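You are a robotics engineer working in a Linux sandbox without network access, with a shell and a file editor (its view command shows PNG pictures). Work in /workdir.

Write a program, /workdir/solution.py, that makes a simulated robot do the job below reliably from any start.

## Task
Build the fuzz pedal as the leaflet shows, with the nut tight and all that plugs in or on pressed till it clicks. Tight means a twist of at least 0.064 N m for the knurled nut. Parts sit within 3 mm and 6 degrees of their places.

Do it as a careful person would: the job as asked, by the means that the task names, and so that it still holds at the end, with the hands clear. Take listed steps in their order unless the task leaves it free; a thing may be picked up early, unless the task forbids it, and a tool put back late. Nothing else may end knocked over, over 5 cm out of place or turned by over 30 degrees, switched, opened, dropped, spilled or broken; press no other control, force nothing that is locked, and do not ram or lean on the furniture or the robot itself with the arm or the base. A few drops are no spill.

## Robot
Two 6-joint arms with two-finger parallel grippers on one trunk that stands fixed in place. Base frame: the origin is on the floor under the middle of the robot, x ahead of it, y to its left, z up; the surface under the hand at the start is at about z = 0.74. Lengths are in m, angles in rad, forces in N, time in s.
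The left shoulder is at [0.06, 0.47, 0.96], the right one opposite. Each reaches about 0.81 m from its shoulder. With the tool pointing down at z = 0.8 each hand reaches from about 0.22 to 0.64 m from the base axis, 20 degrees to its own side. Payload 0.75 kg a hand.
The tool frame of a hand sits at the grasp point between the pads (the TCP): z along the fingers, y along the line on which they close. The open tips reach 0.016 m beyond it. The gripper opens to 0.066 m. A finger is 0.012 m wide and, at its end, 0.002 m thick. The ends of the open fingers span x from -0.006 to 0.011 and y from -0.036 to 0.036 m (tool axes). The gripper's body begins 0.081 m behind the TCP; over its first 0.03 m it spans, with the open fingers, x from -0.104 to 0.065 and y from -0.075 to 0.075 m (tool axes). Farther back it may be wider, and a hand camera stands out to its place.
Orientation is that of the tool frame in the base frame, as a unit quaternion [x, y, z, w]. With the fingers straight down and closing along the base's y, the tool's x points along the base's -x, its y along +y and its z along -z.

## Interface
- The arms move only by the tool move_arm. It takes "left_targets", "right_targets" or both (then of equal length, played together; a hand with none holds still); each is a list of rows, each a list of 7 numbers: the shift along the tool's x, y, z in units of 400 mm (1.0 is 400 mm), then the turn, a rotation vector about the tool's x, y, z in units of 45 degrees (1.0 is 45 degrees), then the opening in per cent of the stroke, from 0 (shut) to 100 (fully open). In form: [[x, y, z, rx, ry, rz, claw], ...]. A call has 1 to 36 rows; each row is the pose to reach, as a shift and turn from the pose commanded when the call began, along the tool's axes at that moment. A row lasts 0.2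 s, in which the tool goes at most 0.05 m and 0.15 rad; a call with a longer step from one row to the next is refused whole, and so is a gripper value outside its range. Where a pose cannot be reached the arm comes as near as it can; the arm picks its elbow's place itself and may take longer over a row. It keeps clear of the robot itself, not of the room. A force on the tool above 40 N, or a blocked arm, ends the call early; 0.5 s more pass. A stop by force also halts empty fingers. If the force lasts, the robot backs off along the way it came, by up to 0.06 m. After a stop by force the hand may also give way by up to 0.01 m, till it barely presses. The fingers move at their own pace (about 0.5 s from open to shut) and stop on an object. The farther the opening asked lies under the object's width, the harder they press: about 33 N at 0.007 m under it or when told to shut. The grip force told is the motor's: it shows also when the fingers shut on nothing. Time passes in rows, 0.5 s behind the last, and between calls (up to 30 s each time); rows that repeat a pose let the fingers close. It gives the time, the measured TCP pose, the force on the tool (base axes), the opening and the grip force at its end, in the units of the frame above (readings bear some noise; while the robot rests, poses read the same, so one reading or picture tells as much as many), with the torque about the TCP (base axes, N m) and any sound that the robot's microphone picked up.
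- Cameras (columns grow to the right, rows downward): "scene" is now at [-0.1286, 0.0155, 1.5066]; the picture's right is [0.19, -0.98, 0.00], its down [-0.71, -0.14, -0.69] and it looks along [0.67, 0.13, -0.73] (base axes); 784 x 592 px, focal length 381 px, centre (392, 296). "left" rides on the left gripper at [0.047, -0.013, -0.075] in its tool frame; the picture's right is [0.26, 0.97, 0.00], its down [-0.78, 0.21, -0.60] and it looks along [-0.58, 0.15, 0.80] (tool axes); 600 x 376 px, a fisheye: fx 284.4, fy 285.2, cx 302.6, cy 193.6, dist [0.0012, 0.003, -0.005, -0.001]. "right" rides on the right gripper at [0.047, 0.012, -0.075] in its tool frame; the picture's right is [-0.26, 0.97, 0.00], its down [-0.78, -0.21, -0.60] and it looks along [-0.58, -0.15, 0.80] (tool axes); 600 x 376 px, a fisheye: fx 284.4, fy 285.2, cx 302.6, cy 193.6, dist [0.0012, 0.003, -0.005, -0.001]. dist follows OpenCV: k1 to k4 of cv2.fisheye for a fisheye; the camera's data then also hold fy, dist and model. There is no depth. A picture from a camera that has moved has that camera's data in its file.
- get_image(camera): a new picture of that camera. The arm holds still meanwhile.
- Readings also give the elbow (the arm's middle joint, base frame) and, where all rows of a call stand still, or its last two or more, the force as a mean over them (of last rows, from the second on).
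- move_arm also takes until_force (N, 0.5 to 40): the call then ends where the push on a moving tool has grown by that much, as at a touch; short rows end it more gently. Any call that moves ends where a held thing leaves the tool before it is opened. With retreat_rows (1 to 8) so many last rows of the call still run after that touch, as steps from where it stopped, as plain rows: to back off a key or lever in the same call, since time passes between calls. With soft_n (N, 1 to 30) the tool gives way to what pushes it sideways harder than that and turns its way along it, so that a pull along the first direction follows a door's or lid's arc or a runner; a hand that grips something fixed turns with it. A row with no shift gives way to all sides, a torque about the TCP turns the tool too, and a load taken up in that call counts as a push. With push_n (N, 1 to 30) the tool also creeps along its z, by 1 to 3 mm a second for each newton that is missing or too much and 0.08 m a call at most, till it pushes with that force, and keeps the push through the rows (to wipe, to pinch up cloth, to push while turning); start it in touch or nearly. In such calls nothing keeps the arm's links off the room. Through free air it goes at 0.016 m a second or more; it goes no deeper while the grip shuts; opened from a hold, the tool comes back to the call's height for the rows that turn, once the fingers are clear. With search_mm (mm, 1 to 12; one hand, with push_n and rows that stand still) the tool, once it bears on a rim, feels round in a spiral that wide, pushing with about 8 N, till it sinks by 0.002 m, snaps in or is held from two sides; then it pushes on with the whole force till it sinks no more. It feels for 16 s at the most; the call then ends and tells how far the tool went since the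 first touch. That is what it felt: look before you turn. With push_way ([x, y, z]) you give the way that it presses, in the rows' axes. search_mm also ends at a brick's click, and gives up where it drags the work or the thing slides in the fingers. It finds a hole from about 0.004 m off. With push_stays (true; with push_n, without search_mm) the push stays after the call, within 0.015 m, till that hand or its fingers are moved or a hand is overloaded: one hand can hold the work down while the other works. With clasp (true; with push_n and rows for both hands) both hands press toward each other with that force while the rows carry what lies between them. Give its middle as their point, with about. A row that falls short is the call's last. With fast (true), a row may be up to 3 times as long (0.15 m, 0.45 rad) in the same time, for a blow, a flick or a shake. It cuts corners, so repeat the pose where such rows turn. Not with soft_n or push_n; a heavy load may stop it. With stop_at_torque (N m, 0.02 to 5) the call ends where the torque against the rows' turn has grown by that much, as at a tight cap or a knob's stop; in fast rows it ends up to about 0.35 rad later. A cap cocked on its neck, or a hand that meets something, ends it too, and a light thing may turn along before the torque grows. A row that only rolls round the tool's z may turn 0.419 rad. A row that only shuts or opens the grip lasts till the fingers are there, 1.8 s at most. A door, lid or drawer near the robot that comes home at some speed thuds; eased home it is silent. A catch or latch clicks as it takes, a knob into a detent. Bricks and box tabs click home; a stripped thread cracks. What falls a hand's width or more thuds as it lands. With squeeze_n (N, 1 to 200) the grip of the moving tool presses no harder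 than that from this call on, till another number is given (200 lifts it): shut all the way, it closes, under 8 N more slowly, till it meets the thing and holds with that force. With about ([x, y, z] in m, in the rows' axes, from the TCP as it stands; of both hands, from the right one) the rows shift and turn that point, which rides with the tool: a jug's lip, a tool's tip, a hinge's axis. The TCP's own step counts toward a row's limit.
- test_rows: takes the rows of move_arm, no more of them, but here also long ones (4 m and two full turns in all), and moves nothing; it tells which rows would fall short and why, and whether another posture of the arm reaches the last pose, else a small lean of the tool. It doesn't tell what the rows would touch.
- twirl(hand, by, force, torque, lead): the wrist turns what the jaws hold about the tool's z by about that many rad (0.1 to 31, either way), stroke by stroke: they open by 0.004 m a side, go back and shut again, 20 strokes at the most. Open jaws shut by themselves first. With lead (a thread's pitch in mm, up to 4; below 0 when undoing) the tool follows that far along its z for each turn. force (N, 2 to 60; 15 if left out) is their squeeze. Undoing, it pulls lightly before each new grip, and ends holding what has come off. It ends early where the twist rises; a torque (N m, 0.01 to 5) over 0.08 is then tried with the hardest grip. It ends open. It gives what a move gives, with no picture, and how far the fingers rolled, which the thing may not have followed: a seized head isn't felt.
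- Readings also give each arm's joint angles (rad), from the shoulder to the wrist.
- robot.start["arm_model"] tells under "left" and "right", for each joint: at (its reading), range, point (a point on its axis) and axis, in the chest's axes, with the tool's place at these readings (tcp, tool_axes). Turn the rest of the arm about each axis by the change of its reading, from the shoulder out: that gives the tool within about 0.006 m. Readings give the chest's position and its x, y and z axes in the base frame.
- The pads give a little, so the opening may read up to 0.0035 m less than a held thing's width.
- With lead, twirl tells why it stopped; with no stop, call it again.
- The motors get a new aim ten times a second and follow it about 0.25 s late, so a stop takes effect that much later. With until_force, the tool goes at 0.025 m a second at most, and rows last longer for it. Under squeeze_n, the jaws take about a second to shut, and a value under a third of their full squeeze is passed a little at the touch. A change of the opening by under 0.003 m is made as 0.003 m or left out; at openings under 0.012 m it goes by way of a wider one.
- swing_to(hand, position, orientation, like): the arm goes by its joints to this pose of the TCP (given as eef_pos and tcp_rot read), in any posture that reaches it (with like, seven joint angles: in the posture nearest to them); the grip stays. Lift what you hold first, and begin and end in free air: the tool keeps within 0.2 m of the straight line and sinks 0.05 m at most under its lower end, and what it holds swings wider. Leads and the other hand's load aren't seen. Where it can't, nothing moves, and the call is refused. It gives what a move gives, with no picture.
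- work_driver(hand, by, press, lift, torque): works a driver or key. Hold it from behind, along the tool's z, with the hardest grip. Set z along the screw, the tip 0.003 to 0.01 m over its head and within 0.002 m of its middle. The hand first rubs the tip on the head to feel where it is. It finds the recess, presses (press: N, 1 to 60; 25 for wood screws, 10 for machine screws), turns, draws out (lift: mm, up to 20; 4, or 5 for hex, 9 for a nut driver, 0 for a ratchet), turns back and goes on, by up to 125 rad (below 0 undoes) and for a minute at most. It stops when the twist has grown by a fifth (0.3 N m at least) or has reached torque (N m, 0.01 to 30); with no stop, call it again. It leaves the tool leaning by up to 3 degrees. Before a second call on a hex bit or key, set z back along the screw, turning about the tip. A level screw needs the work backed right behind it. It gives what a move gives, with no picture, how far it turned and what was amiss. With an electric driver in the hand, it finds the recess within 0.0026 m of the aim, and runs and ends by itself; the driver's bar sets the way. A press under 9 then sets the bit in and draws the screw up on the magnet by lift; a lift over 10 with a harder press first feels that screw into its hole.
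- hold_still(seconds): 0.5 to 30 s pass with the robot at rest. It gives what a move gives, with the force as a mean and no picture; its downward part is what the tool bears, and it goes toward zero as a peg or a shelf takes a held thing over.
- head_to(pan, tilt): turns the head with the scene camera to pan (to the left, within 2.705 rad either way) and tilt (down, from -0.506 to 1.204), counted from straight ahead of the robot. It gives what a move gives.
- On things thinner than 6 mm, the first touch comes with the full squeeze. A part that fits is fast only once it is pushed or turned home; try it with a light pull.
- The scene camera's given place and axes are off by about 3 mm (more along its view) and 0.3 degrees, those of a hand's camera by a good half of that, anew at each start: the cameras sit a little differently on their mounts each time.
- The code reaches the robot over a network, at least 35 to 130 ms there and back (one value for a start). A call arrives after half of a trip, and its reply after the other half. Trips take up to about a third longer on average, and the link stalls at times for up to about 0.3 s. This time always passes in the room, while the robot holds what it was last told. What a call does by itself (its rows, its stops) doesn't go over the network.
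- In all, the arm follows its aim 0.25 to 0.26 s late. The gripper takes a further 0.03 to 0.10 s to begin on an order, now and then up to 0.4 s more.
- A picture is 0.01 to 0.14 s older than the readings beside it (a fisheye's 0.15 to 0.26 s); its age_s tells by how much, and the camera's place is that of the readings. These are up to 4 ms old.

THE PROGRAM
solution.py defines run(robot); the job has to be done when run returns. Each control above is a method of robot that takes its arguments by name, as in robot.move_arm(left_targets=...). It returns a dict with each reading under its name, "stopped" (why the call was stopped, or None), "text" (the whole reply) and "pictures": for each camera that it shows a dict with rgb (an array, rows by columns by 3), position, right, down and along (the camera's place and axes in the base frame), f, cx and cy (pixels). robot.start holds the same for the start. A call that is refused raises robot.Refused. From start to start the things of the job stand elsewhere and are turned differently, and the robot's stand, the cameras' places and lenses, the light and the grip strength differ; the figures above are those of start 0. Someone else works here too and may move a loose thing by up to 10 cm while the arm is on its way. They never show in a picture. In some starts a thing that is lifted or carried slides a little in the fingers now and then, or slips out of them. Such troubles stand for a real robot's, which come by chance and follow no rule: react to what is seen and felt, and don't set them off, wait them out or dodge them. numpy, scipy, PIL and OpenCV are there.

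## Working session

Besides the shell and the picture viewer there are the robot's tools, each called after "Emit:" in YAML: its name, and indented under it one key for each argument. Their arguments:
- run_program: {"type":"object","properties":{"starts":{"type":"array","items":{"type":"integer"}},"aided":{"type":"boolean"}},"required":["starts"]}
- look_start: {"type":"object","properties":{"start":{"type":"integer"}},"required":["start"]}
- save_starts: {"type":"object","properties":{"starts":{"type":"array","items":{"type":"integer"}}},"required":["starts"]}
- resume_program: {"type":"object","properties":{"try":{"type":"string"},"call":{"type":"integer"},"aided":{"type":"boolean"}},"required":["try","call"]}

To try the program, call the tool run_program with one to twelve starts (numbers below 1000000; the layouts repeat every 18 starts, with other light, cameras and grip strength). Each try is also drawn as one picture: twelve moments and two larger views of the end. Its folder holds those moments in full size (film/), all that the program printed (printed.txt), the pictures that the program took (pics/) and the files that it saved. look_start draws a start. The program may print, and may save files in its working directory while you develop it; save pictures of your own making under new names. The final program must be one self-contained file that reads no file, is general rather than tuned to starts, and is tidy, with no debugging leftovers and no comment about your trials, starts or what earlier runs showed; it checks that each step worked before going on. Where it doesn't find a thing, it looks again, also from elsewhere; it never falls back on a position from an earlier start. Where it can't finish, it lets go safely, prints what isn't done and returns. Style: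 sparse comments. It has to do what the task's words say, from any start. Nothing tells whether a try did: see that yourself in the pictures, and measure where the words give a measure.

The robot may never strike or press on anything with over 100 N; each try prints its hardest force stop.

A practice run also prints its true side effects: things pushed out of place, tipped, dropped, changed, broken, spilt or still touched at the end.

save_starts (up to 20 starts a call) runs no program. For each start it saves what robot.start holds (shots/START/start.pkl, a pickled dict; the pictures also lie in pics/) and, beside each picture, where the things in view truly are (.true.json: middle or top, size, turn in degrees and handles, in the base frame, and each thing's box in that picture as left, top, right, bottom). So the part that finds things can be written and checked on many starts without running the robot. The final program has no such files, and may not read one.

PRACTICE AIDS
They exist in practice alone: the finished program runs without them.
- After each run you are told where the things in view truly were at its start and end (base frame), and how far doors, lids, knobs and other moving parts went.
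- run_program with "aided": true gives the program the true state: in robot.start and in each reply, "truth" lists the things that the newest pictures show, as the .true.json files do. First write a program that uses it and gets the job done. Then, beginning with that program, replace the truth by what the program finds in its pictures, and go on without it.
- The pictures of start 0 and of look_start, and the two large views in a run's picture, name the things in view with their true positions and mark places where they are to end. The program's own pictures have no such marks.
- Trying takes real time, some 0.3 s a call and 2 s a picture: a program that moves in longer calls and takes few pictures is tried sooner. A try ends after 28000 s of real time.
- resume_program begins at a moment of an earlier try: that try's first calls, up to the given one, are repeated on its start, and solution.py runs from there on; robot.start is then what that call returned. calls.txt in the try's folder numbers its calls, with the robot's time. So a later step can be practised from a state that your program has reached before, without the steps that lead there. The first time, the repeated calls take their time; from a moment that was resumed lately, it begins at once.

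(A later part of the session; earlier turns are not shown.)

```bash
cd /workdir; cat src/j_job.py
```

```text
# ---------------------------------------------------------------- the job

SURVEY = np.array([[0.72, -0.27, 2.43, -0.04, 1.09, -0.57], [0.26, 0.24, 1.74, -0.12, 1.2, -1.52],
                   [0.44, 0.58, 1.25, -0.2, 1.1, -2.63], [0.76, 0.27, 1.83, -0.13, 1.05, -1.79],
                   [0.97, 0.37, 1.74, 0.02, 0.98, -0.61], [0.9, 0.56, 1.41, -0.3, 1.11, -0.14],
                   [0.74, 0.71, 1.24, -0.06, 0.97, -0.02], [0.77, 0.7, 1.22, 0.3, 1.29, 0.74],
                   [0.59, 0.92, 0.73, -0.02, 1.43, 0.07], [0.33, 0.46, 1.46, 0.04, 1.34, 0.05],
                   [0.56, 0.39, 1.63, 0.13, 1.09, 1.56], [0.65, 0.17, 1.98, 0.02, 0.88, 2.73],
                   [0.24, 0.38, 1.55, 0.01, 0.92, 2.8]])
PARKED = np.array([0.0, -0.2, 1.79, 0.0, 1.55, 0.0])
HOVER, NUT_STROKE, THREAD = 0.04, 1.5 * pi, 14.5 * pi
MISHAPS = Trouble, ValueError, LookupError, cv2.error  # A picture that shows too little can upset a fit.
DITHER = np.c_[[0, 0, 1, -1, 0, 0, 1, -1, 1, -1], [0, 0, 0, 0, 1, -1, 1, -1, -1, 1], np.zeros((10, 4))] * MM


class Job:
    def __init__(self, robot):
        readings, self.sounds = dict(robot.start), []
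        self.arms = [Arm(robot, hand, readings, self.sounds) for hand in HANDS]
        self.bench, self.active, self.move, self.troubled = Bench(), None, None, False
        self.planner = Planner(self.bench, self.arms)
        self.fitted, self.sure, self.excused = [], False, 0
        self.dropped, self.misfits, self.rolls, self.baffled = set(), 0, 0, False
        self.turned, self.twists, self.tight = 0.0, [], False

    @property
    def pedal(self):
        return self.bench.bodies["base"]

    @property
    def unlatched(self):
        """How many fitted parts are not clicked in, going by the snaps and pops heard."""
        clicked = self.sounds.count("snap") - self.sounds.count("pop") + self.excused
        return sum(KIT[name].clicks for name in self.fitted) - clicked

    @property
    def thread_left(self):
        """How far the nut should still be over its place."""
        return max(6 * MM - self.turned / (2 * pi) * 0.9 * MM, 0)

    @property
    def undone(self):
        steps = [f"fit the {name}" for name in ORDER if name not in self.fitted]
        return steps + ["tighten the nut"] * (not self.tight) + ["press all parts home"] * (self.unlatched + self.excused > 0)

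    def use(self, arm):
        """Only one hand at a time is over the table."""
        if self.active not in (None, arm):
            self.bench.travel(self.active, self.active.forward(PARKED))
        self.active = arm

    def survey(self):
        for arm in self.arms:
            self.bench.travel(arm, arm.forward(PARKED))
        views = []
        for arm in self.arms:
            self.use(arm)
            own = []
            for q in SURVEY:
                self.bench.travel(arm, arm.forward(q))
                own.append(arm.look())
            arm.balance = balance_colours(own)
            arm.refresh(own[0])
            arm.mount = fit_mount(own)
            views += [arm.view(view.picture, view.read, view.gap) for view in own]
        found = find_kit(views)
        print({n: round(float(s), 2) for n, (s, b) in found.items()})  #D
        for name in KIT:
            score, body = found.get(name, (0, None))
            if score > 0.45:
                self.bench.bodies[name] = body
            else:
                self.bench.missing[name] = body.centre if body else np.array([0.42, 0, TABLE])
        for body in self.bench.others():
            self.bench.adopt(body, views)
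        self.bench.mark_out()

    def peer(self, place, earlier, height=0.085):
        """A close view of a place, or None if no hand gets there."""
        arm, T = self.planner.viewpoint(place, earlier, self.active, height)
        if arm:
            self.use(arm)
            arm.opening = STROKE
            self.bench.travel(arm, T)
            return arm.look()

    def seek(self, name, last, places=(), lenience=0.0):
        """Looks for a part where it was last known to be, then at further places; if it is found, gives the views."""
        part, scene, views, leads = self.planner.parts[name], self.bench.others(name), [], []
        queue, best = [last] * 3 + list(places), (0.3, None)
        home = self.fitted and name != "base" and Body(name, part.model, self.pedal.T @ part.place)
        while queue:
            place = queue.pop(0) * [1, 1, 0] + TABLE * UP
            view = self.peer(place, views, max(0.085, 1.4 * part.model.radius))
            if not view:
                continue
            views.append(view)
            score, body = find_lost(views, name, part, place, scene, [best[1], home], name in self.dropped)
            if body: note("search", views[-1], [body], scene, score, np.r_[body.centre - last, 0, 0, 0]); dump(f"seek{len(NOTES) - 1}", (views, name, place, scene)); print("     up", body.T[2, :3], body.perched)  #D
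            if body and part.model.large:
                score -= 4 * max(self.bench.outside(body.centre), 0)  # The floor beyond the table can pass for a large part.
            best = max(best, (score, body), key=SCORE)
            if score > 0.28 and hypot(*(body.centre - place)[:2]) > 0.04:
                if all(np.linalg.norm(body.centre - lead) > 0.03 for lead in leads):
                    leads.append(body.centre)
                    queue[:0] = [body.centre] * 2
            elif len(views) > 1 and score > max(max(0.6 - 0.05 * len(views), 0.42 - 0.015 * len(views), 0.3) - lenience, best[0] - 0.1):
                self.bench.adopt(body, views)
                body.vouched = True
                return views
            if len(views) % 6 == 0 and best[1]:
                queue.insert(0, best[1].centre)
                best = max(0.3, best[0] - 0.1), best[1]

    def search(self, name):
        """Finds a missing part, and any of its neighbours that it has pushed."""
        last, places = self.bench.missing[name], grid(np.arange(0.24, 0.62, 0.09), np.arange(-0.36, 0.37, 0.09), [TABLE])
        views = self.seek(name, last, sorted(places[self.bench.outside(places) < 0.06], key=lambda place: np.linalg.norm(place - last)))
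        views = views or self.seek(name, last, [last] * 6, lenience=0.1)
        if not views:
            raise Stuck(f"the {name} cannot be found")
        for other in self.bench.others(name):
            scene = self.bench.others(other.name)
            near = other.name in KIT and other.gap_to(np.vstack([last, self.bench.bodies[name].points])).min() < 0.02
            showing = best_views(views, other.centre, scene, 2, views) if near else []
            if showing: print("   neighbour", other.name, round(fit_lying(showing, other.at(other.T), scene, (3, 1.5)), 2))  #D
            if showing and fit_lying(showing, other.at(other.T), scene, (3, 1.5)) < 0.35:
                self.seek(other.name, other.centre)

    def holding(self, arm):
        return abs(arm.gap - self.move.width) < 3 * MM

    def back_off(self):
        """After trouble: the hand clear of everything, and empty."""
        arm = self.active
        if arm.load and self.holding(arm) and self.move.returns < 2:
            self.move.returns += 1
            arm.line(raised(arm.tool, 0.02), learn=0)
            self.move.goal = self.move.body.T
            self.put_down(self.move)
            self.bench.lose(self.move.body)
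            return
        if arm.load:
            self.bench.lose(arm.load.at(arm.tool @ arm.load.T))
            self.dropped.add(arm.load.name)
            arm.load = None
        if not arm.opening:
            arm.relax()
            arm.grip(arm.gap + LET_GO)
        with suppress(Trouble):
            arm.line(raised(arm.tool, 0.03), learn=0)

    def locate(self, body, view):
        """Corrects the pose of a body on the table from a close view."""
        part, scene = self.planner.parts[body.name], self.bench.others(body.name)
        trial, centre = body.at(body.T), body.centre
        shift = best_shift([Outline(view, trial, scene)], 14)
        trial.shift(np.r_[view.on_level(view.project(centre) + shift, centre[2]) - centre, 0, 0, 0])
        support = fit_lying([view], trial, scene, (4, 2.5, 1.5))
        score = max(support, (support + likeness([view], trial, part.key, scene)) / 2)
        if body.name.endswith("knob") and body.T[2, 2] > 0.9:
            trial.T = trial.T @ pose(R=rot_z(pointer_angle(view, trial)))
        if body.name.endswith("jack"):
            turned = trial.at(trial.T)
            trial = turned if orient([view], turned, scene) > 0.01 else trial
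        if not part.turns and abs(body.T[2, 2]) > 0.9:
            trial.T = pose(trial.T[:3, 3], body.T[:3, :3])
        note("locate", view, [trial], scene, score, offset(trial.T, body.T))  #D
        if score > 0.3:
            body.T = trial.T
        elif not body.vouched:
            self.bench.lose(body)
            raise Trouble(f"the {body.name} is not where it was")

    def inspect(self, arm, view):
        """Corrects the pose of the load in the hand; tells whether it still sits as it was gripped."""
        load, key = arm.load, self.planner.parts[arm.load.name].key
        tool, scene = view.T @ inv(arm.mount), self.bench.others(load.name)

        def trial(start, shift, turn, reaches=(6, 4, 2.5, 1.5)):
            body = load.at(tool @ start)
            fit = Fit(scene).free(body, shift, turn, axes=tool[:3, :3]).see([view], [body]).solve(reaches)
            return max(fit.support() - 0.1, (fit.support() + likeness([view], body, key, scene)) / 2), inv(tool) @ body.T

        def strayed(T):
            before, now = (view.project(apply(tool @ P, load.model.points)) for P in (self.move.held, T))
            tipped = angle_between(T[:3, 2], self.move.held[:3, 2]) / DEG
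            return max(np.linalg.norm(now - before, axis=1).mean(), 0.6 * tipped) > 6 + 2 * self.move.alarms

        score, T = trial(self.move.held, [0.8, 0.2, 1.5 if load.model.large else 0.12], [0.3, 0.4, self.move.play])
        if self.move.regarded:
            unmoved = trial(self.move.held, 0.1, 0.3, (1.5,))
            print("      unmoved", round(unmoved[0], 2), round(score, 2))  #D
            score, T = unmoved if unmoved[0] > score - 0.05 else (score, T)
        if score < 0.33 or strayed(T):
            slides = itertools.product((0, 3, -3, 6, -6), (0, 4), (0, 12, -12))
            starts = [pose(FINGERTIP + [x * MM, 0, z * MM], rot_y(turn * DEG)) @ pose(-FINGERTIP) @ self.move.held for x, z, turn in slides]
            other, slid = max((trial(start, [2, 0.3, 1.5], [1.5, 5, 3]) for start in starts), key=SCORE)
            print("   slid?", round(score, 2), round(other, 2), offset(slid, self.move.held) * np.repeat([1e3, 1 / DEG], 3))  #D
            plain = other > score + 0.08 + 0.07 * self.move.alarms and (other > 0.4 or score < 0.2)
            if plain if strayed(slid) else other > score + 0.15 or strayed(T):
                score, T = other, slid
        firm = not strayed(T)
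        note(f"inspect {firm}", view, [load.at(tool @ T)], scene, score, offset(T, self.move.held))  #D
        if load.name.endswith("knob") and (tool @ T)[2, 2] > 0.9:
            T = T @ pose(R=rot_z(pointer_angle(view, load.at(tool @ T))))
            print("      pointer", round(offset(T, self.move.held)[5] / DEG, 1))  #D
        load.T = T
        return firm

    def straddle(self, arm, T, body):
        """Brings the open fingers down to T, a second time if they miss it; tells whether nothing was in their way."""
        tips = apply(T, hull(arm.opening))[:, 2].min() - body.points[:, 2].min()
        goal = raised(T, -1.5 * MM * (-0.5 * MM < tips < 1.2 * MM))
        for first in (True, False):
            arm.line(withdrawn(goal, 0.018), learn=0.8 * first)
            if body.name in STANDS:
                arm.descend(T, np.array([9, 5, 2]) * MM)
            arm.line(goal, learn=0)
            miss = arm.miss(T)
            print("straddle", miss * 1e3)  #D
            if miss[2] < -4 * MM or miss[2] < 2 * MM and hypot(*miss[:2]) < 2.5 * MM:
                break
            goal = nudge(goal, np.r_[miss * 0.8 * first, 0, 0, 0])
        if -4 * MM < miss[2] < -1 * MM:
            arm.line(raised(goal, 0.8 * miss[2]), learn=0)
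        return arm.miss(T)[2] > -4 * MM

    def regard(self, move):
        """Looks at the load over the bare table; unless it has tipped, how it sits there becomes its seat."""
        arm, loose = move.arm, self.planner.parts[move.body.name].drop
        firm = self.inspect(arm, arm.look())
        if not firm and angle_between(arm.load.T[:3, 2], move.held[:3, 2]) > (15 if loose else 4) * DEG:
            return False
        yaw = heading(move.held[:3, :3].T @ arm.load.T[:3, 0])
        move.held = arm.load.T if loose else pose(arm.load.T[:3, 3], move.held[:3, :3] @ rot_z(yaw * (move.play > 1)))
        move.regarded = True
        return True

    def take(self, move):
        arm, body, self.move = move.arm, move.body, move
        self.use(arm)
        arm.opening = move.width + move.spare
        self.bench.travel(arm, raised(body.T @ move.grasp, HOVER))
        self.locate(body, arm.look())
        T = body.T @ move.grasp
        turned = np.linalg.norm(offset(T, arm.tool)[3:]) > 25 * DEG
        if turned or arm.leeway(T) < -0.03 or self.bench.clearance(T, arm.opening, body.name, ground=False) < 0.3:
            raise Trouble(f"the {body.name} needs another grasp")
        if self.straddle(arm, T, body):
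            arm.grip(0)
        print("take", arm.hand, body.name, "miss", arm.miss(T) * 1e3, "tilt", round(angle_between(T[:3, 2], -UP) / DEG))  #D
        print("gap", arm.gap, move.width, arm.reading("grip_force"), "miss", arm.miss(T) * 1e3)  #D
        if arm.opening or not 0.6 * move.width < arm.gap < move.width + 3 * MM:
            arm.grip(move.width + move.spare)
            self.bench.lose(body)
            raise Trouble(f"the {body.name} is not in the fingers")
        held, move.width = inv(arm.tool) @ body.T, arm.gap + 1 * MM
        held[1, 3] = inv(move.grasp)[1, 3]
        move.held = pose(held[:3, 3], inv(move.grasp)[:3, :3])
        arm.load = body.at(move.held)
        del self.bench.bodies[body.name]
        arm.line(raised(arm.tool, 0.02))
        return self.regard(move)

    def let_go(self, move):
        """Opens as far as there is room, and farther if the fingers still bear on something."""
        arm = move.arm
        body, arm.load = arm.load.at(arm.tool @ arm.load.T), None
        room = {spare: min(self.bench.clearance(arm.tool, move.width + spare, None, False), 1) for spare in (10 * MM, 7 * MM, LET_GO)}
        arm.relax()
        arm.grip(move.width + max(room, key=lambda spare: room[spare] + 10 * spare))
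        for _ in range(3):
            if arm.reading("grip_force") > 3:
                arm.grip(arm.opening + 4 * MM)
        print("let go", arm.gap, arm.reading("grip_force"))  #D
        return body

    def put_down(self, move):
        arm = move.arm
< truncated lines 283-396 >
...3.5 * MM):
            home = self.unlatched < 0 if part.clicks else heights[-1] < 1.5 * MM
            if home or force > part.bears or not -3 * MM < heights[-1] < highest:
                break
            arm.press(force)
            heights.append(-arm.miss(T)[2])
            print("PRESS", force, -arm.miss(T) * 1e3, arm.reading("ft_force"))  #D
        arm.press(3)
        if not part.clicks:
            return heights[-1] < 3 * MM
        inside, slid = min(heights[:2]) < min(part.entry - 1.4 * MM, 4 * MM), heights[-1] < -3 * MM
        return self.unlatched < 0 or slid or inside and (self.sounds.count("snap") > snaps or not patient)

    def install(self, move):
        arm, name = move.arm, move.body.name
        part, place = KIT[name], inv(self.pedal.T) @ move.goal
        self.excused += min(self.unlatched, 0)
        for attempt, dither in enumerate(DITHER[:5] if part.clicks else DITHER):
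            T, entered = self.enter(arm, nudge(place, dither), part.entry)
            if part.drop:
                entered = self.peck(arm, T)
            elif not entered and part.clicks and attempt % 2:
                entered = self.wiggle(arm, T, part.entry)
            patient = part.bears > 8 and self.misfits < (8 if self.may_be_rolled(name) else 2)
            if entered and (part.drop or self.seat(arm, T, part, patient)):
                break
            arm.line(raised(T, -arm.miss(T)[2] + 2 * MM), 0.005, learn=0)
            arm.line(raised(T, part.entry + 0.014), 0.005, learn=0)
            self.misfits += entered
            if entered or self.unlatched > 0:
                raise Trouble(f"the {name} does not go home")
        else:
            raise Trouble(f"the {name} does not go in")
        self.fitted.append(name)
        self.sure = self.unlatched <= 0
        body = self.let_go(move)
        if name.endswith("knob"):
            self.point(move, body)
        arm.line(raised(arm.tool, 0.03), learn=0)
        arm.grip(move.width + 0.025)

    def point(self, move, knob):
        """Turns a knob that the open fingers are still round till its line points as on the leaflet."""
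        arm, opening = move.arm, move.arm.opening
        for _ in range(3):
            view = arm.look()
            Fit(self.bench.others()).free(knob, 1.5, [1, 1, 0.1]).see([view], [knob]).solve((5, 3, 1.5))
            error = wrap(heading(knob.T[:, 0]) + pointer_angle(view, knob) - heading(self.pedal.T[:, 0]))
            note("point", view, [knob], self.bench.others(), 0, np.r_[0, 0, 0, 0, 0, error])  #D
            if abs(error) < 2.5 * DEG:
                break
            arm.grip(0)
            arm.roll(np.clip(error, -0.5, 0.5), apply(inv(arm.tool), knob.centre))
            arm.relax()
            arm.grip(opening)

    def check(self, view, name, lift):
        """Looks at a part that should sit by lift over its place; gives how far over it it does, or None if it is not there."""
        part = KIT[name]
        body = Body(name, part.model, raised(self.pedal.T @ part.place, lift))
        if name != "cover":
            view.others = [body]
            self.sight(view.arm, [view])
            view.others, body.T = [], raised(self.pedal.T @ part.place, lift)
        scene = self.bench.others()
        fit = Fit(scene).free(body, [0.5, 0.5, 2], [1, 1, 2]).see([view], [body]).solve((5, 3, 1.5))
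        off = offset(body.T, self.pedal.T @ part.place)
        note("check", view, [body], scene, fit.support(), off)  #D
        return off[2] if fit.support() > 0.2 else None

    def verify(self, name):
        """Settles whether a part that does not click sits in its place, by a look from here or else from other sides."""
        view, views = self.active.look(), []
        while view and self.check(view, name, self.thread_left * (name == "nut")) is None:
            views.append(view)
            view = len(views) < 3 and self.peer(apply(self.pedal.T, KIT[name].place[:3, 3]), views)
        self.sure = bool(view)
        return True

    def push(self, name):
        """Presses on a fitted part with shut fingertips, if it can be got at."""
        spot = KIT["blue pot" if name == "board" else name].place[:3, 3] * [1, 1, 0]
        depth, prism = self.pedal.model.cast(spot + 0.1 * UP, -UP[None])
        if self.pedal.model.prisms[prism[0]].colour == "orange":
            return True
        spot = spot + (0.1 - depth[0]) * UP
        arm, T = self.planner.fingertip(apply(self.pedal.T, spot))
        self.use(arm)
        arm.opening = 0.03
        self.bench.travel(arm, raised(T, 0.025))
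        self.sight(arm, [arm.look()])
        T, arm.opening = pose(apply(self.pedal.T, spot) - T[:3, :3] @ FINGERTIP, T[:3, :3]), 0.0
        for _ in range(3):
            arm.line(raised(T, 0.012))
            if arm.descend(T, np.array([8, 5, 2, -1]) * MM) < 1.8 * MM:
                break
        for force in (8, 14, 20, 24):
            if self.unlatched > 0 and -arm.miss(T)[2] > -4 * MM:
                arm.press(force)
                print("PUSH", name, force, -arm.miss(T) * 1e3, arm.reading("ft_force"))  #D
        arm.press(3)
        arm.line(raised(arm.tool, 0.025), learn=0)
        return True

    def mend(self, names):
        """Presses these parts in turn till all fitted parts are clicked in; tells whether they are."""
        for name in names:
            if self.unlatched > 0 and KIT[name].clicks:
                self.persist(f"pressing the {name}", lambda: self.push(name), 4)
        return self.unlatched <= 0

    def spin(self, arm, pivot):
        """Runs the nut down by one stroke; the twists felt meanwhile are the wrist's own friction."""
        for step in [NUT_STROKE / 4] * 4:
            self.twists.append(arm.roll(step, pivot))
            self.turned += step
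        print("   twists", np.array(self.twists[-4:]), arm.gap, arm.reading("grip_force"), self.sounds.count("pop"))  #D

    def tighten(self, arm, pivot):
        """Turns the nut on by one stroke at the most, in small steps, till the twist has risen for good."""
        angle, rises = 0.0, [0.0]
        arm.press(7)
        while angle < NUT_STROKE - 0.1 and not self.tight:
            step = DEG * (1.5 if rises[-1] > 0.075 else 3 if rises[-1] > 0.04 or len(rises) < 8 else 7)
            rises.append(arm.roll(step, pivot) - np.median(self.twists))
            angle += step
            self.tight = any(len(rises) > n and np.mean(rises[-n:]) > least for n, least in ((4, 0.13), (14, 0.1)))
        print("   rises", np.array(rises[1:]), arm.gap, round(angle / DEG), np.median(self.twists))  #D

    def screw(self):
        """Takes the nut and turns it on; tells whether it is tight, or else found to be off its thread."""
        def grasp(height):
            tip = apply(self.pedal.T, KIT["nut"].place[:3, 3]) + height * UP
            q = arm.joints(pose(tip + FINGERTIP[2] * UP, DOWN))
            turn = arm.forward(np.r_[q[:5], -arm.side * NUT_STROKE / 2])[:3, :3]
            return pose(tip - turn @ FINGERTIP, turn)

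        arm = self.planner.builder
        self.use(arm)
        arm.opening = 0.031
        self.bench.travel(arm, grasp(0.032))
        height = self.check(arm.look(), "nut", self.thread_left) or self.thread_left
        T = grasp(np.clip(height, 0, 6 * MM) + 2.5 * MM)
        arm.line(raised(T, 0.017))
        arm.descend(T, np.array([12, 8, 5, 2, 0]) * MM)
        free = self.turned < THREAD
        arm.relax()
        arm.grip(0, LIGHT if free else FIRM)  # A long turn in a firm grip levers the switch out of its socket.
        print("NUT", round(self.turned / 2 / pi, 2), round(height * 1e3, 1), "gap", arm.gap, -arm.miss(T) * 1e3)  #D
        gripped, pivot = abs(arm.gap - 0.02) < 2.5 * MM, apply(inv(arm.tool) @ T, FINGERTIP) * [1, 0, 1]
        if gripped:
            (self.spin if free else self.tighten)(arm, pivot)
        arm.relax()
        arm.grip(0.031)
        arm.line(raised(arm.tool, 0.025), learn=0)
        if not gripped:
            self.verify("nut")
        return self.tight or not self.sure

    def recover(self):
        if self.troubled:
            self.back_off()
            self.troubled = False
        while self.bench.missing:
            self.search(next(iter(self.bench.missing)))

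    def persist(self, what, step, tries=12):
        """Repeats a step till it says that it is done, and recovers from trouble in between."""
        for _ in range(tries):
            try:
                self.recover()
                if step():
                    return
            except MISHAPS as trouble:
                print(f"Trouble with {what}: {trouble}")
                if not isinstance(trouble, Trouble): import traceback; print("CRASH", traceback.format_exc()); say("CRASH", trouble)  #D
                self.troubled = True
        raise Stuck(f"{what} keeps failing")

    def dislodge(self, body):
        """A part that no hand can take is looked at again; the next time it is shoved into the open with shut fingertips."""
        self.bench.lose(body)
        self.baffled = not self.baffled
        print("BAFFLED", body.name, self.baffled)  #D
        if not self.baffled:
            (arm, T), way, on_top = self.planner.way_out(body)
            self.use(arm)
            arm.opening = 0.0
            self.bench.travel(arm, raised(T, 0.02))
            arm.descend(T, np.array([14, 8, 5, 2]) * MM)
            if on_top:
                arm.bear_down(np.outer(np.linspace(-1, 1, 20).clip(0), way), 2)
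            else:
                arm.line(nudge(T, np.r_[way, 0, 0, 0]), 0.005, learn=0)
            print("DRAG", on_top, way * 1e3, -arm.miss(T) * 1e3, arm.reading("ft_force"))  #D
            arm.line(raised(arm.tool, 0.025), learn=0)
            self.dropped.add(body.name)

    def arrange(self):
        """Makes one move toward a good place for the base; tells whether it is there."""
        there, move = self.planner.workplace()
        if move:
            self.take(move)
            self.put_down(move)
        elif not there:
            self.dislodge(self.pedal)
        return there

    def may_be_rolled(self, name):
        """A jack looks the same on its four long sides, but clicks in on only one."""
        return name.endswith("jack") and name in self.dropped

    def fit(self, name):
        """Makes one move toward fitting a part; tells whether that has fitted it."""
        self.secure(name)
        body, planner = self.bench.bodies[name], self.planner
        if self.may_be_rolled(name) and self.rolls < self.misfits:
            body.T, self.rolls = rolled(body, 90), self.misfits
        move = planner.unstacking(name) or planner.boldly(lambda: planner.fitting(body) or planner.staging(body)) or planner.clearing(body)
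        if not move:
            self.dislodge(body)
            return False
        arm, firm = move.arm, self.take(move)
        if not move.fits:
            self.put_down(move)
            return False
        for _ in range(4):
            room = self.bench.clearance(move.goal @ inv(arm.load.T), move.width, None, ground=False)
            if not firm or room < -1 and not KIT[name].drop:
                break
            with suppress(Slid):
                self.install(move)
                return True
            print("SLID")  #D
            self.bench.travel(arm, raised(body.T @ inv(move.held), 0.02))
            firm = self.regard(move)
            move.alarms += 1
        raise Trouble(f"the {name} sits badly in the fingers")

    def disown(self, name):
        """Counts a part that does not sit right as loose again."""
        self.fitted.remove(name)
        self.planner.assemble(self.fitted)
        body = self.bench.bodies[name] = Body(name, KIT[name].model, self.pedal.T @ KIT[name].place)
        if name == "nut":
            self.turned, self.twists = 0.0, []
        if name.endswith("jack"):
            body.T = body.T @ pose(R=rot_z(pi))
        if not KIT[name].clicks:
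            self.bench.lose(body)
            self.dropped.add(name)

    def secure(self, name):
        """If a fitted part was heard to come loose, presses those round this one's place till it clicks again."""
        nearest = sorted(reversed(self.fitted), key=lambda other: np.linalg.norm((KIT[other].place - KIT[name].place)[:2, 3]))
        nearest = [other for other in nearest if KIT[other].clicks]
        if not self.mend(nearest[:1] * 2 + nearest[1:] + nearest[:2]):
            print(f"A part near the {name} came loose and was not heard to click in again.")
            self.excused += self.unlatched

    def add(self, name):
        """Fits a part, anew if it does not sit right, and sees to it that all is still clicked in."""
        self.misfits, self.rolls, self.pedal.vouched = 0, 0, False
        for chances in (2, 1, 0):
            self.persist(f"fitting the {name}", lambda: name in self.fitted or self.fit(name), 36)
            if not KIT[name].clicks:
                self.persist(f"checking the {name}", lambda: self.verify(name))
            if name == "nut" and self.sure:
                checkpoint(self, "nut on")  #D
                self.persist("tightening the nut", self.screw, 22)
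            self.planner.assemble(self.fitted)
            if self.sure or KIT[name].clicks and self.mend([name] * 2):
                break
            if not chances:
                raise Stuck(f"the {name} does not sit right")
            print("DISOWN", name)  #D
            self.disown(name)
        self.secure(name)

    def build(self):
        if not self.bench.bodies:  #D<
            self.survey()  #D>
            checkpoint(self, "survey")  #D
        if not self.fitted:  #D<
            self.persist("placing the base", self.arrange)  #D>
            checkpoint(self, "arranged")  #D
        for name in ORDER:
            if name in self.fitted and (name != "nut" or self.tight): continue  #D
            print("=====", name)  #D
            self.add(name)
            checkpoint(self, name)  #D
            if name == LAST: break  #D

    def leave(self):
        """Sets down what is still held, where it came from or else right below, and parks the hand."""
        arm = self.active
        if arm and (arm.load or self.troubled):
            with suppress(*MISHAPS):
                self.back_off()
        if arm and arm.load:
            with suppress(Trouble):
                arm.line(raised(arm.tool, self.bench.lift_needed(apply(raised(arm.tool, -1), arm.load.points), None) - 1.015), learn=0)
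            with suppress(Trouble):
                self.let_go(self.move)
        for _ in range(3):
            with suppress(Trouble):
                self.use(None)


def run(robot):
    job = Job(robot)
    try:
        job.build()
    except Exception as problem:
        print(f"Not done: {problem}. Still to do: {', '.join(job.undone)}.")
        import traceback; say("Not done", problem); print("CRASH" * (not isinstance(problem, Stuck)), traceback.format_exc())  #D
    job.leave()
    finish(job)  #D
```

```bash
cd /workdir; sed -n 278,400p src/j_job.py
```

```text
        print("let go", arm.gap, arm.reading("grip_force"))  #D
        return body

    def put_down(self, move):
        arm = move.arm
        level = arm.load.at(move.goal).points[:, 2].min()

        def landing():
            T = move.goal @ inv(arm.load.T)
            if arm.leeway(T) < -0.02 or self.bench.clearance(T, move.width, None, ground=False) < 0 or \
                    angle_between(T[:3, 2], (move.goal @ move.grasp)[:3, 2]) > 10 * DEG:
                T = move.goal @ move.grasp
            return raised(T, max(level - apply(T, arm.load.points)[:, 2].min(), TABLE - apply(T, hull(move.width))[:, 2].min()))

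        self.bench.travel(arm, raised(landing(), 0.012))
        self.inspect(arm, arm.look())
        T = landing()
        arm.line(raised(T, -1.5 * MM), stride=0.006, learn=0)
        print("put", arm.miss(T) * 1e3, arm.reading("ft_force"), "tilt", round(angle_between(T[:3, 2], -UP) / DEG))  #D
        body = settled(self.let_go(move))
        body.T = raised(body.T, level - body.points[:, 2].min())
        self.bench.bodies[body.name] = body
        righted = angle_between(move.body.T[2, :3], move.goal[2, :3]) > 0.3 and KIT[body.name].rests[0] is UPRIGHT
        if move.body.perched or righted:
            self.bench.lose(body)
        arm.line(withdrawn(arm.tool, 0.02))

    def sight(self, arm, views):
        """Corrects the pedal's pose from close views."""
        for view in views if arm.load else ():
            view.others = [arm.load.at(view.T @ inv(arm.mount) @ arm.load.T)]
        fit, T = fit_pedal(views, self.pedal, self.bench.others("base"))
        note("sight", views[-1], [self.pedal.at(T)], self.bench.others("base"), fit.least_support(), offset(T, self.pedal.T))  #D
        if fit.support() < 0.2 or fit.least_support() < 0.25 and not self.pedal.vouched:
            self.bench.lose(self.pedal)
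            raise Trouble("the pedal is not where it was")
        self.pedal.T = T

    def sight_aside(self, arm, T):
        """Sights the pedal from beside a tool pose at which the load hides it: from both sides, if both are over the table."""
        asides = [nudge(T, np.r_[self.pedal.T[:3, 0] * side * 0.07, 0, 0, 0]) for side in (1, -1)]
        overhangs = [self.bench.outside(apply(P, arm.load.centre)) if arm.leeway(P) > 0 else np.inf for P in asides]
        views = []
        for aside, overhang in zip(asides, overhangs):
            if overhang <= max(min(overhangs), 0.01) < np.inf:
                self.bench.travel(arm, aside)
                views.append(arm.look())
        self.sight(arm, views)

    def aim(self, arm, place):
        """The tool pose that brings the load to its place, by a new picture."""
        view = arm.look()
        if not self.inspect(arm, view):
            raise Slid(f"the {arm.load.name} has slid in the fingers")
        if not arm.load.model.large:
            self.sight(arm, [view])
        print("      load on pedal", offset(inv(self.pedal.T) @ arm.tool @ arm.load.T, place) * np.repeat([1e3, 1 / DEG], 3))  #D
        T = self.pedal.T @ place @ inv(arm.load.T)
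        if arm.leeway(T) < -0.03 or np.abs(arm.joints(T) - arm.read).max() > 1.2:
            raise Trouble(f"the {arm.load.name} cannot be brought to its place as it is held")
        return T

    def enter(self, arm, place, entry):
        """Lowers the load into its place from just above; gives the tool's goal, and whether it got past the rim."""
        def above():
            return raised(self.pedal.T @ place @ inv(arm.load.T), 0.065 if arm.load.name == "cover" else entry + 0.016)

        if arm.load.model.large:
            self.sight_aside(arm, above())
        self.bench.travel(arm, above())
        for _ in range(3):
            arm.line(raised(self.aim(arm, place), entry + 0.009), 0.005)
            T = self.aim(arm, place)
            if arm.descend(T, entry + np.array([6.5, 4, 2]) * MM) < 1.4 * MM:
                break
            print("AGAIN", -arm.miss(T) * 1e3)  #D
            arm.line(raised(T, entry + 0.014))
        print("ABOVE", -arm.miss(T) * 1e3)  #D
        for height in np.linspace(entry, -1 * MM, int(entry / (4.5 * MM)) + 2)[1:]:
            arm.line(raised(T, height), 0.002, learn=0)
            print("ENTER", round(height * 1e3, 1), -arm.miss(T) * 1e3, arm.reading("ft_force"))  #D
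            if -arm.miss(T)[2] > max(height + 3 * MM, 5.5 * MM):
                return T, False
        return T, True

    def peck(self, arm, T):
        """Lowers a ring that hangs on a shoulder anew from just over it, till it slips past; tells whether it has."""
        for dither in DITHER:
            height = -arm.miss(T)[2]
            if not 3 * MM < height < 8.5 * MM:
                break
            arm.line(raised(nudge(T, 0.5 * dither), height + 2 * MM), 0.002, learn=0)
            arm.line(nudge(T, 0.5 * dither), 0.002, learn=0)
            print("PECK", -arm.miss(T) * 1e3)  #D
        return -arm.miss(T)[2] < 3 * MM

    def wiggle(self, arm, T, entry):
        """Eases a load that bears on the rim of its place into it; tells whether it went in."""
        def sunk():
            return -arm.miss(T)[2] < max(min(start, entry) - 2 * MM, 3 * MM)

        start = -arm.miss(T)[2]
        if start > entry + 3 * MM:
            return False
        arm.press(2)
        if not sunk():
            arm.bear_down(np.zeros((3, 3)), 6, search_mm=2.5)
        print("FEEL", round(start * 1e3, 1), -arm.miss(T) * 1e3)  #D
        if not sunk() or np.linalg.norm(arm.miss(T)[:2]) > 4 * MM:
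            return False
        if -arm.miss(T)[2] > 2 * MM:
            arm.line(raised(arm.tool, arm.miss(T)[2] - 1 * MM), 0.002, learn=0)
            print("SINK", -arm.miss(T) * 1e3)  #D
        return True

    def seat(self, arm, T, part, patient):
        """Presses the load home; tells whether it may be let go. If patient, it has to have clicked for that."""
        snaps, heights = self.sounds.count("snap"), [-arm.miss(T)[2]]
        for force, highest in (8, 1.0), (14, part.entry + 0.5 * MM), (20, 3.5 * MM), (26, 3.5 * MM):
            home = self.unlatched < 0 if part.clicks else heights[-1] < 1.5 * MM
            if home or force > part.bears or not -3 * MM < heights[-1] < highest:
                break
            arm.press(force)
```

```bash
cd /workdir; cat src/i_moves.py
```

```text
class Move:
    """A way for an arm to take a body to a goal; grasp is the tool's pose in the body's frame."""

    def __init__(self, arm, body, grasp, hold, spare, goal):
        self.arm, self.body, self.grasp, self.spare, self.goal = arm, body, grasp, spare, goal
        self.width, self.play, self.fits = hold.width, hold.play, False
        self.held, self.regarded, self.alarms, self.returns = inv(grasp), False, 0, 0


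def pad_middle(turn, depth):
    """The middle of the level line across the pads that lies depth over their lowest corner, in the tool's frame."""
    corners = FINGERS[1].prisms[0].points[[0, 1, 5, 4]] * [1, 0, 1]
    heights = corners @ turn[2] - (corners @ turn[2]).min() - depth
    return np.mean([a + (b - a) * h / (h - k) for a, b, h, k in
                    zip(corners, np.roll(corners, 1, 0), heights, np.roll(heights, 1)) if h * k < 0], 0)


def grasps(body, holds, steepest, skew=0.0):
    """Tool poses that pinch a body with a nearly level closing line, each with its hold and merit; skew takes it by the corners."""
    R, found = body.T[:3, :3], []
    for hold in holds:
        if hold.axis is not None:
            closings = [s * rot_z(turn) @ R[:, hold.axis] for s in (-1, 1) for turn in {skew, -skew}]
            hold = copy.copy(hold)
            hold.width *= cos(skew) + sin(skew)
        elif abs(R[2, 2]) > 0.9:
            closings = [rot_z(a * DEG)[:, 0] for a in range(0, 360, 15)]
        else:
            closings = [s * unit(np.cross(UP, R[:, 2])) for s in (-1, 1)]
        for y, tilt, depth in itertools.product(closings, np.arange(-49, 50, 7) * DEG, hold.depths):
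            if abs(y[2]) < 0.6 and abs(tilt) <= steepest and hold.width < STROKE - 5 * MM:
                z = unit(np.cross(y, UP) * sin(tilt) + np.cross(y, np.cross(y, UP)) * cos(tilt))
                turn = np.array([np.cross(y, z), y, z]).T
                if hold.axis is None and abs(R[2, 2]) > 0.9:
                    middle = pad_middle(turn, depth)
                else:
                    middle = FINGERTIP - UP * (depth - 5 * MM * abs(sin(tilt))) / cos(tilt)
                merit = hold.merit + 80 * (depth - hold.depths[0]) - 6 * max(abs(y[2]) - 0.3, 0)
                found.append((pose(apply(body.T, hold.centre) - turn @ middle, turn), hold, merit))
    return found


def ease(arm, tools, margin=0.0):
    """How well an arm manages these tool poses; minus infinity where it does not."""
    higher = tools + pose([0, 0, 0.05]) - np.eye(4)
    leeway = np.minimum(arm.leeway(tools), arm.leeway(higher))
    wrists = (tools[:, :3, :3] @ WRIST_HULL.T + tools[:, :3, 3:]).transpose(0, 2, 1)
    clear = (wrists[..., 2] > floor(wrists) + 3 * MM).all(1)
    return np.where((leeway > margin) & clear, np.minimum(leeway / 0.3, 1) - 2 * (1 + tools[:, 2, 2]), -np.inf)


class Planner:
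    """Chooses arms, grasps and places to set things down."""

    def __init__(self, bench, arms):
        self.bench, self.arms, self.builder, self.parts = bench, arms, None, dict(KIT)

    def taking(self, body, tool, hold):
        """The spare opening with which the hand can go down round a body, and its merit."""
        shut = self.bench.clearance(tool, hold.width, body.name)
        if shut < 1 or body.distance(apply(tool, hull(hold.width + 1.2 * MM)[:2 * len(FINGER_HULL)])).min() < 0:
            return 0, -np.inf
        for spare, merit in ((12 * MM, 0), (8 * MM, -0.3), (5 * MM, -0.8)):
            spare = min(spare, STROKE - hold.width)
            clearance = min(shut, self.bench.clearance(tool, hold.width + spare, body.name))
            if clearance >= 1:
                return spare, merit + min(clearance, 3) / 4
        return 0, -np.inf

    def transfer(self, body, goal_sets, steepest=pi, facing=None, skew=0.0, sink=0.0):
        """The best move of a body to each set of goal poses in turn, where there is one.

        facing is a point on whose side the camera should be at the goal; sink is the room needed under the fingers there.
        """
        options = grasps(body, self.parts[body.name].holds, steepest, skew)
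        if not options:
            return
        tools, taking = np.array([tool for tool, _, _ in options]), cache(lambda i: self.taking(body, *options[i][:2]))
        starts = np.array([ease(arm, tools) + [merit for _, _, merit in options] for arm in self.arms])
        if not any(taking(i)[0] for i in np.argsort(-starts.max(0)) if starts[:, i].max() > -np.inf):
            return
        for goals in goal_sets:
            pairs = []
            for arm, start in zip(self.arms, starts):
                usable = np.nonzero(start > -np.inf)[0]
                for goal in goals if len(usable) else ():
                    ends = goal @ inv(body.T) @ tools[usable]
                    merits = start[usable] + ease(arm, ends, 0.02 if facing is None else 0.07)
                    if facing is not None:
                        merits += 0.4 * np.clip(ends[:, :2, 0] @ (facing - goal[:3, 3])[:2] / 0.02, -1, 1)
                    pairs += [(merits[k], arm, usable[k], goal, ends[k]) for k in np.nonzero(merits > -np.inf)[0]]
            best, tried = (-np.inf, None), 0
            for merit, arm, i, goal, end in sorted(pairs, key=lambda pair: -pair[0]):
                if merit + 1.5 < best[0] or tried > (40 if best[1] else 250):
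                    break
                hold, (spare, bonus) = options[i][1], taking(i)
                if not spare:
                    starts[:, i] = -np.inf
                    continue
                tried += 1
                clearance = self.bench.clearance(raised(end, -sink), hold.width + LET_GO, body.name)
                merit += bonus + min(clearance, 3) / 4
                if clearance >= 1 and merit > best[0]:
                    best = merit, Move(arm, body, inv(body.T) @ tools[i], hold, spare, goal)
            if best[1]:
                yield best[1]

    def fitting(self, body):
        """The move that takes a body straight to its place on the pedal, if there is one."""
        part, pedal = self.parts[body.name], self.bench.bodies["base"]
        if body.T[2, 2] < 0.8 or body.name not in STANDS and (body.T[2, 2] < 0.95 or body.perched):
            return None
        place = raised(pedal.T @ part.place, part.drop)
        count = part.turns or 12
        goals = [place @ pose(R=rot_z(2 * pi * k / count)) for k in range(count)]
        steepest, sink = (50 * DEG, 0) if body.name in STANDS else (15 * DEG, 2 * MM)
        for move in self.transfer(body, [goals], steepest, pedal.centre, sink=sink):
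            move.fits = True
            return move

    def spots(self, body):
        """Free places on the table, first those that the builder reaches easily."""
        places = grid(np.arange(0.22, 0.6, 0.015), np.arange(-0.36, 0.36, 0.015), [TABLE])
        gaps = self.bench.free_space(places, body.name) - min(body.model.radius, 0.035 if body.model.large else 0.02)
        reach = np.linalg.norm((places - self.builder.shoulder)[:, :2], axis=1)
        merits = np.minimum(gaps, 0.03) / 0.015 - np.clip((np.abs(reach - 0.45) - 0.08) / 0.04, 0, 2)
        merits -= np.linalg.norm(places - body.centre, axis=1) / 0.15
        chosen = []
        for i in np.argsort(-merits):
            if gaps[i] > 0.004 and all(np.linalg.norm(places[i] - p) > 0.025 for p in chosen):
                chosen.append(places[i])
        return chosen

    def setting_down(self, body, attitudes=None, good=lambda moved: True, skew=0.0):
        """Moves that set a body down on a free spot, in its present attitude or one of these, so that it is good."""
        sets = ([body.at(resting(body.model, rot_z(yaw) @ R, spot))
                 for yaw in np.arange(12) * pi / 6 for R in attitudes or [body.T[:3, :3]]] for spot in self.spots(body))
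        yield from self.transfer(body, ([moved.T for moved in each if self.bench.gap_round(moved) > 0.008 and good(moved)]
                                        for each in sets), skew=skew)

    def staging(self, body):
        """A move that sets a body down where, and how, it is easier to take on."""
        def handier(arms, skew=0.0):
            for steepest in [30 * DEG] if upright else tipped - np.array([48, 41, 34]) * DEG:
                if self.can_take(body, arms, steepest):
                    break
                yield from self.setting_down(body, good=lambda moved: self.can_take(moved, arms, steepest), skew=skew)

        tipped = angle_between(body.T[:3, 2], UP)
        upright, hinge = tipped < 0.3, unit(np.cross(body.T[:3, 2], UP))
        shorts = [0] if upright else [0, 40] if body.model.large else [0, 8, 16]
        raising = [rot(hinge * (tipped - short * DEG)) @ body.T[:3, :3] for short in shorts]
        if tipped > 2.3:
            raising = [turn(s * pi / 2) for turn in (rot_x, rot_y) for s in (1, -1)]
        ready = (move for move in itertools.islice(self.setting_down(body, raising), 30) if self.fitting(settled(body.at(move.goal))))
        return next(itertools.chain(ready, handier([self.builder]), () if upright else self.setting_down(body, raising),
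                                    *(handier(self.arms, skew) for skew in SKEWS)), None)

    def aside(self, body):
        """A move that just takes a body out of the way."""
        return self.boldly(lambda: next((move for skew in SKEWS for move in self.setting_down(body, skew=skew)), None))

    def boldly(self, plan):
        """The plan that goes least far into the unknown round the parts."""
        for self.bench.daring in (0, 0.012, 0.025, 0.04, 0.06):
            move = plan()
            if move:
                return move

    def unstacking(self, name):
        """A move that takes a part other than this one off what it is perched on."""
        return next(filter(None, (self.aside(body) for body in self.bench.others(name) if body.perched and body.name != "base")), None)

    def clearing(self, body):
        """A move that takes a close neighbour of a body away."""
        gaps = {other: other.gap_to(body.points).min() for other in self.bench.others(body.name)
                if other.name in KIT and other.name not in ("base", *STANDS)}
        return next(filter(None, (self.aside(other) for other in sorted(gaps, key=gaps.get) if gaps[other] < 0.03)), None)

    def passing(self, body, goals):
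        """How closely a body passes the others when it is carried to each of these poses."""
        shifts = goals[:, None, :3, 3] - body.T[:3, 3]
        turns = wrap(heading(goals[:, :3, 0].T) - heading(body.T[:, 0]))
        corners = grid(*np.linspace(body.model.low, body.model.high, 3).T[:2], [0]) @ body.T[:3, :3].T
        swept = [body.T[:3, 3] + shifts * share + corners @ Rotation.from_euler("z", -turns[:, None] * share).as_matrix()
                 for share in (0.2, 0.4, 0.6, 0.8)]
        return np.min([other.gap_to(np.hstack(swept)).min(1) for other in self.bench.others(body.name)], 0)

    def workplace(self):
        """Chooses the builder; gives whether the base will then be in a place that serves, and the next move, if any."""
        bodies, pedal, move = self.bench.bodies, self.bench.bodies["base"], self.unstacking("base")
        if move:
            return False, move
        thin = [bodies[name] for name in STANDS if name in bodies]
        loose = [body for body in bodies.values() if body.name in KIT and not body.model.large and body not in thin]
        fixed = {name: body for name, body in bodies.items() if body not in loose}
        poses = np.array([pedal.T] + [pose([x, y, TABLE], rot_z(yaw * DEG)) for x in np.arange(0.25, 0.52, 0.015)
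                                      for y in np.arange(-0.24, 0.24, 0.015) for yaw in range(0, 360, 15)])

        def placed(points):
            return (poses[:, :3, :3] @ points.T + poses[:, :3, 3:]).transpose(0, 2, 1)

        outlines = placed(pedal.model.lattice[pedal.model.lattice[:, 2] == 0])
        with self.bench.supposing(fixed):
            gaps = self.bench.free_space(outlines, "base").min(1)
        in_way = np.zeros((len(loose), len(poses)), bool)
        for k, body in enumerate(loose):
            gap = body.gap_to(outlines).min(1)
            in_way[k], gaps = gap < 0.008, np.where(gap < 0.008, gaps, np.minimum(gaps, gap))
        work = placed(np.array([part.place[:3, 3] for part in KIT.values()]))
        reaches = np.array([np.linalg.norm((work - arm.shoulder)[..., :2], axis=2).max(1) for arm in self.arms])
        merits = np.minimum(gaps, 0.03) / 0.015 - np.maximum(reaches - 0.54, 0) / 0.03 - np.maximum(reaches[::-1] - 0.6, 0) / 0.04
        merits -= 1.5 * in_way.sum(0) + np.maximum(0.285 - work[..., 0].min(1), 0) / 0.005
        merits -= np.clip(1 - self.passing(pedal, poses) / 0.02, 0, 1.2)
        merits[:, 0] += -np.inf if pedal.perched else 1.5
        merits[(reaches > 0.585) | (gaps < 0.006)] = -np.inf
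        tried = []
        for k, i in zip(*np.unravel_index(np.argsort(-merits, axis=None), merits.shape)):
            if merits[k, i] == -np.inf or len(tried) > 60:
                break
            if any(k == j and np.abs(work[m] - work[i]).max() < 0.025 for j, m in tried):
                continue
            tried.append((k, i))
            self.builder, there = self.arms[k], {"base": pedal.at(poses[i])}
            cleared = fixed | {body.name: body for body, out in zip(loose, in_way[:, i]) if not out}
            with self.bench.supposing(cleared | there):
                if not all(self.boldly(lambda: self.fitting(body)) for body in thin):
                    continue
            with self.bench.supposing(cleared):
                move = self.boldly(lambda: next(self.transfer(pedal, [[poses[i]]]), None)) if i else None
            if in_way[:, i].any() and (move or not i):
                self.bench.reserved = [there["base"]]
                move, self.bench.reserved = self.aside(loose[in_way[:, i].argmax()]), []
            if move or not (i or in_way[:, i].any()):
                return not in_way[:, i].any(), move
        return False, None

    def way_out(self, body):
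        """Where shut fingertips set in to bring a body into the open, and their shift: behind it if there is room, else on top."""
        def openness(way):
            shifted = apply(body.T, body.model.lattice) + way
            reach = min(np.linalg.norm((body.centre + way - arm.shoulder)[:2]) for arm in self.arms)
            return self.bench.free_space(shifted, body.name).min() - 0.5 * max(reach - 0.5, 0.28 - body.centre[0] - way[0], 0)

        ways = sorted((rot_z(a * DEG)[:, 0] * 0.035 for a in range(0, 360, 10)),
                      key=lambda way: -sum(openness(way * share) / share for share in (0.1, 0.25, 0.5, 1)))
        for way in ways[:15]:
            spot = body.centre + unit(way) * (((body.points - body.centre) @ unit(way)).min() - 8 * MM)
            spot[2] = body.points[:, 2].min() + 3 * MM
            with suppress(Trouble):
                return self.fingertip(spot, way, body.name, 0.7), way, False
        return self.fingertip(body.top_over(apply(body.T, body.model.centres[0]))), ways[0], True

    def viewpoint(self, place, earlier, active, height):
        """An arm and a tool pose that show a place from another side than the earlier views did."""
        best = -np.inf, None, None
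        seen = [unit(view.T[:3, 3] - place) for view in earlier]
        for arm in self.arms:
            outward = unit((place - arm.shoulder) * [1, 1, 0])
            turns = [rot(np.cross(outward, UP) * lean * DEG) @ rot_z(yaw * DEG) @ DOWN
                     for lean in (-15, 0, 20, 40) for yaw in range(0, 360, 30)]
            tools = np.array([pose(place - R @ [0.015, 0, height], R) for R in turns])
            for merit, T in zip(ease(arm, tools), tools):
                side = unit(apply(T, arm.mount[:3, 3]) - place)
                merit += 2 * min([angle_between(side, other) for other in seen] + [0.6]) + 0.7 * (arm is active)
                if merit > best[0]:
                    T = raised(T, self.bench.lift_needed(apply(T, hull(STROKE)), None))
                    merit -= 20 * (T[2, 3] - place[2] - height)
                    best = max(best, (merit if arm.leeway(T) > 0 else -np.inf, arm, T), key=SCORE)
        return best[1:]

    def fingertip(self, spot, way=np.zeros(3), name=None, least=-np.inf):
        """The arm and the tool pose with most room for shut fingertips on a spot, and for their way from there through a body."""
        def room(T):
            return min(self.bench.clearance(raised(T, 1.5 * MM) + pose(way * share) - np.eye(4), 0, name if share else None)
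                       for share in (0, 0.5, 1))

        tools = np.array([pose(spot - R @ FINGERTIP, R) for R in (rot_z(a * DEG) @ DOWN for a in range(0, 360, 15))])
        rooms = np.minimum([room(T) for T in tools], 3)
        merits = np.array([ease(arm, tools) + np.where(rooms > least, rooms, -np.inf) + (arm is self.builder) for arm in self.arms])
        k, i = np.unravel_index(merits.argmax(), merits.shape)
        if merits[k, i] == -np.inf:
            raise Trouble("no fingertip gets there")
        return self.arms[k], tools[i]

    def assemble(self, names):
        """Makes these parts pieces of the pedal."""
        pedal = self.parts["base"] = copy.copy(KIT["base"])
        prisms = list(pedal.model.prisms)
        for name in names:
            prisms += [prism.moved(KIT[name].place) for prism in KIT[name].model.prisms]
            if KIT[name].model.large:
                pedal.key, pedal.area = KIT[name].key, KIT[name].area
        pedal.model = self.bench.bodies["base"].model = Model(prisms)

    def can_take(self, body, arms, steepest):
        """Whether one of these arms can take a body easily, with its hand within an angle of the body's axis."""
        options = [o for o in grasps(body, self.parts[body.name].holds, pi) if angle_between(-o[0][:3, 2], body.T[:3, 2]) < steepest]
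        eases = np.max([ease(arm, np.array([tool for tool, _, _ in options])) for arm in arms], 0) if options else []
        return any(e > -0.3 and self.taking(body, tool, hold)[1] > 0.3 for e, (tool, hold, _) in zip(eases, options))


def settled(body):
    """A body that was let go nearly upright, once it has fallen onto its foot."""
    if body.T[2, 2] < 0.9:
        return body
    return body.at(resting(body.model, uprighting(body.T[:3, 2]) @ body.T[:3, :3], apply(body.T, body.model.centres[0])))
```

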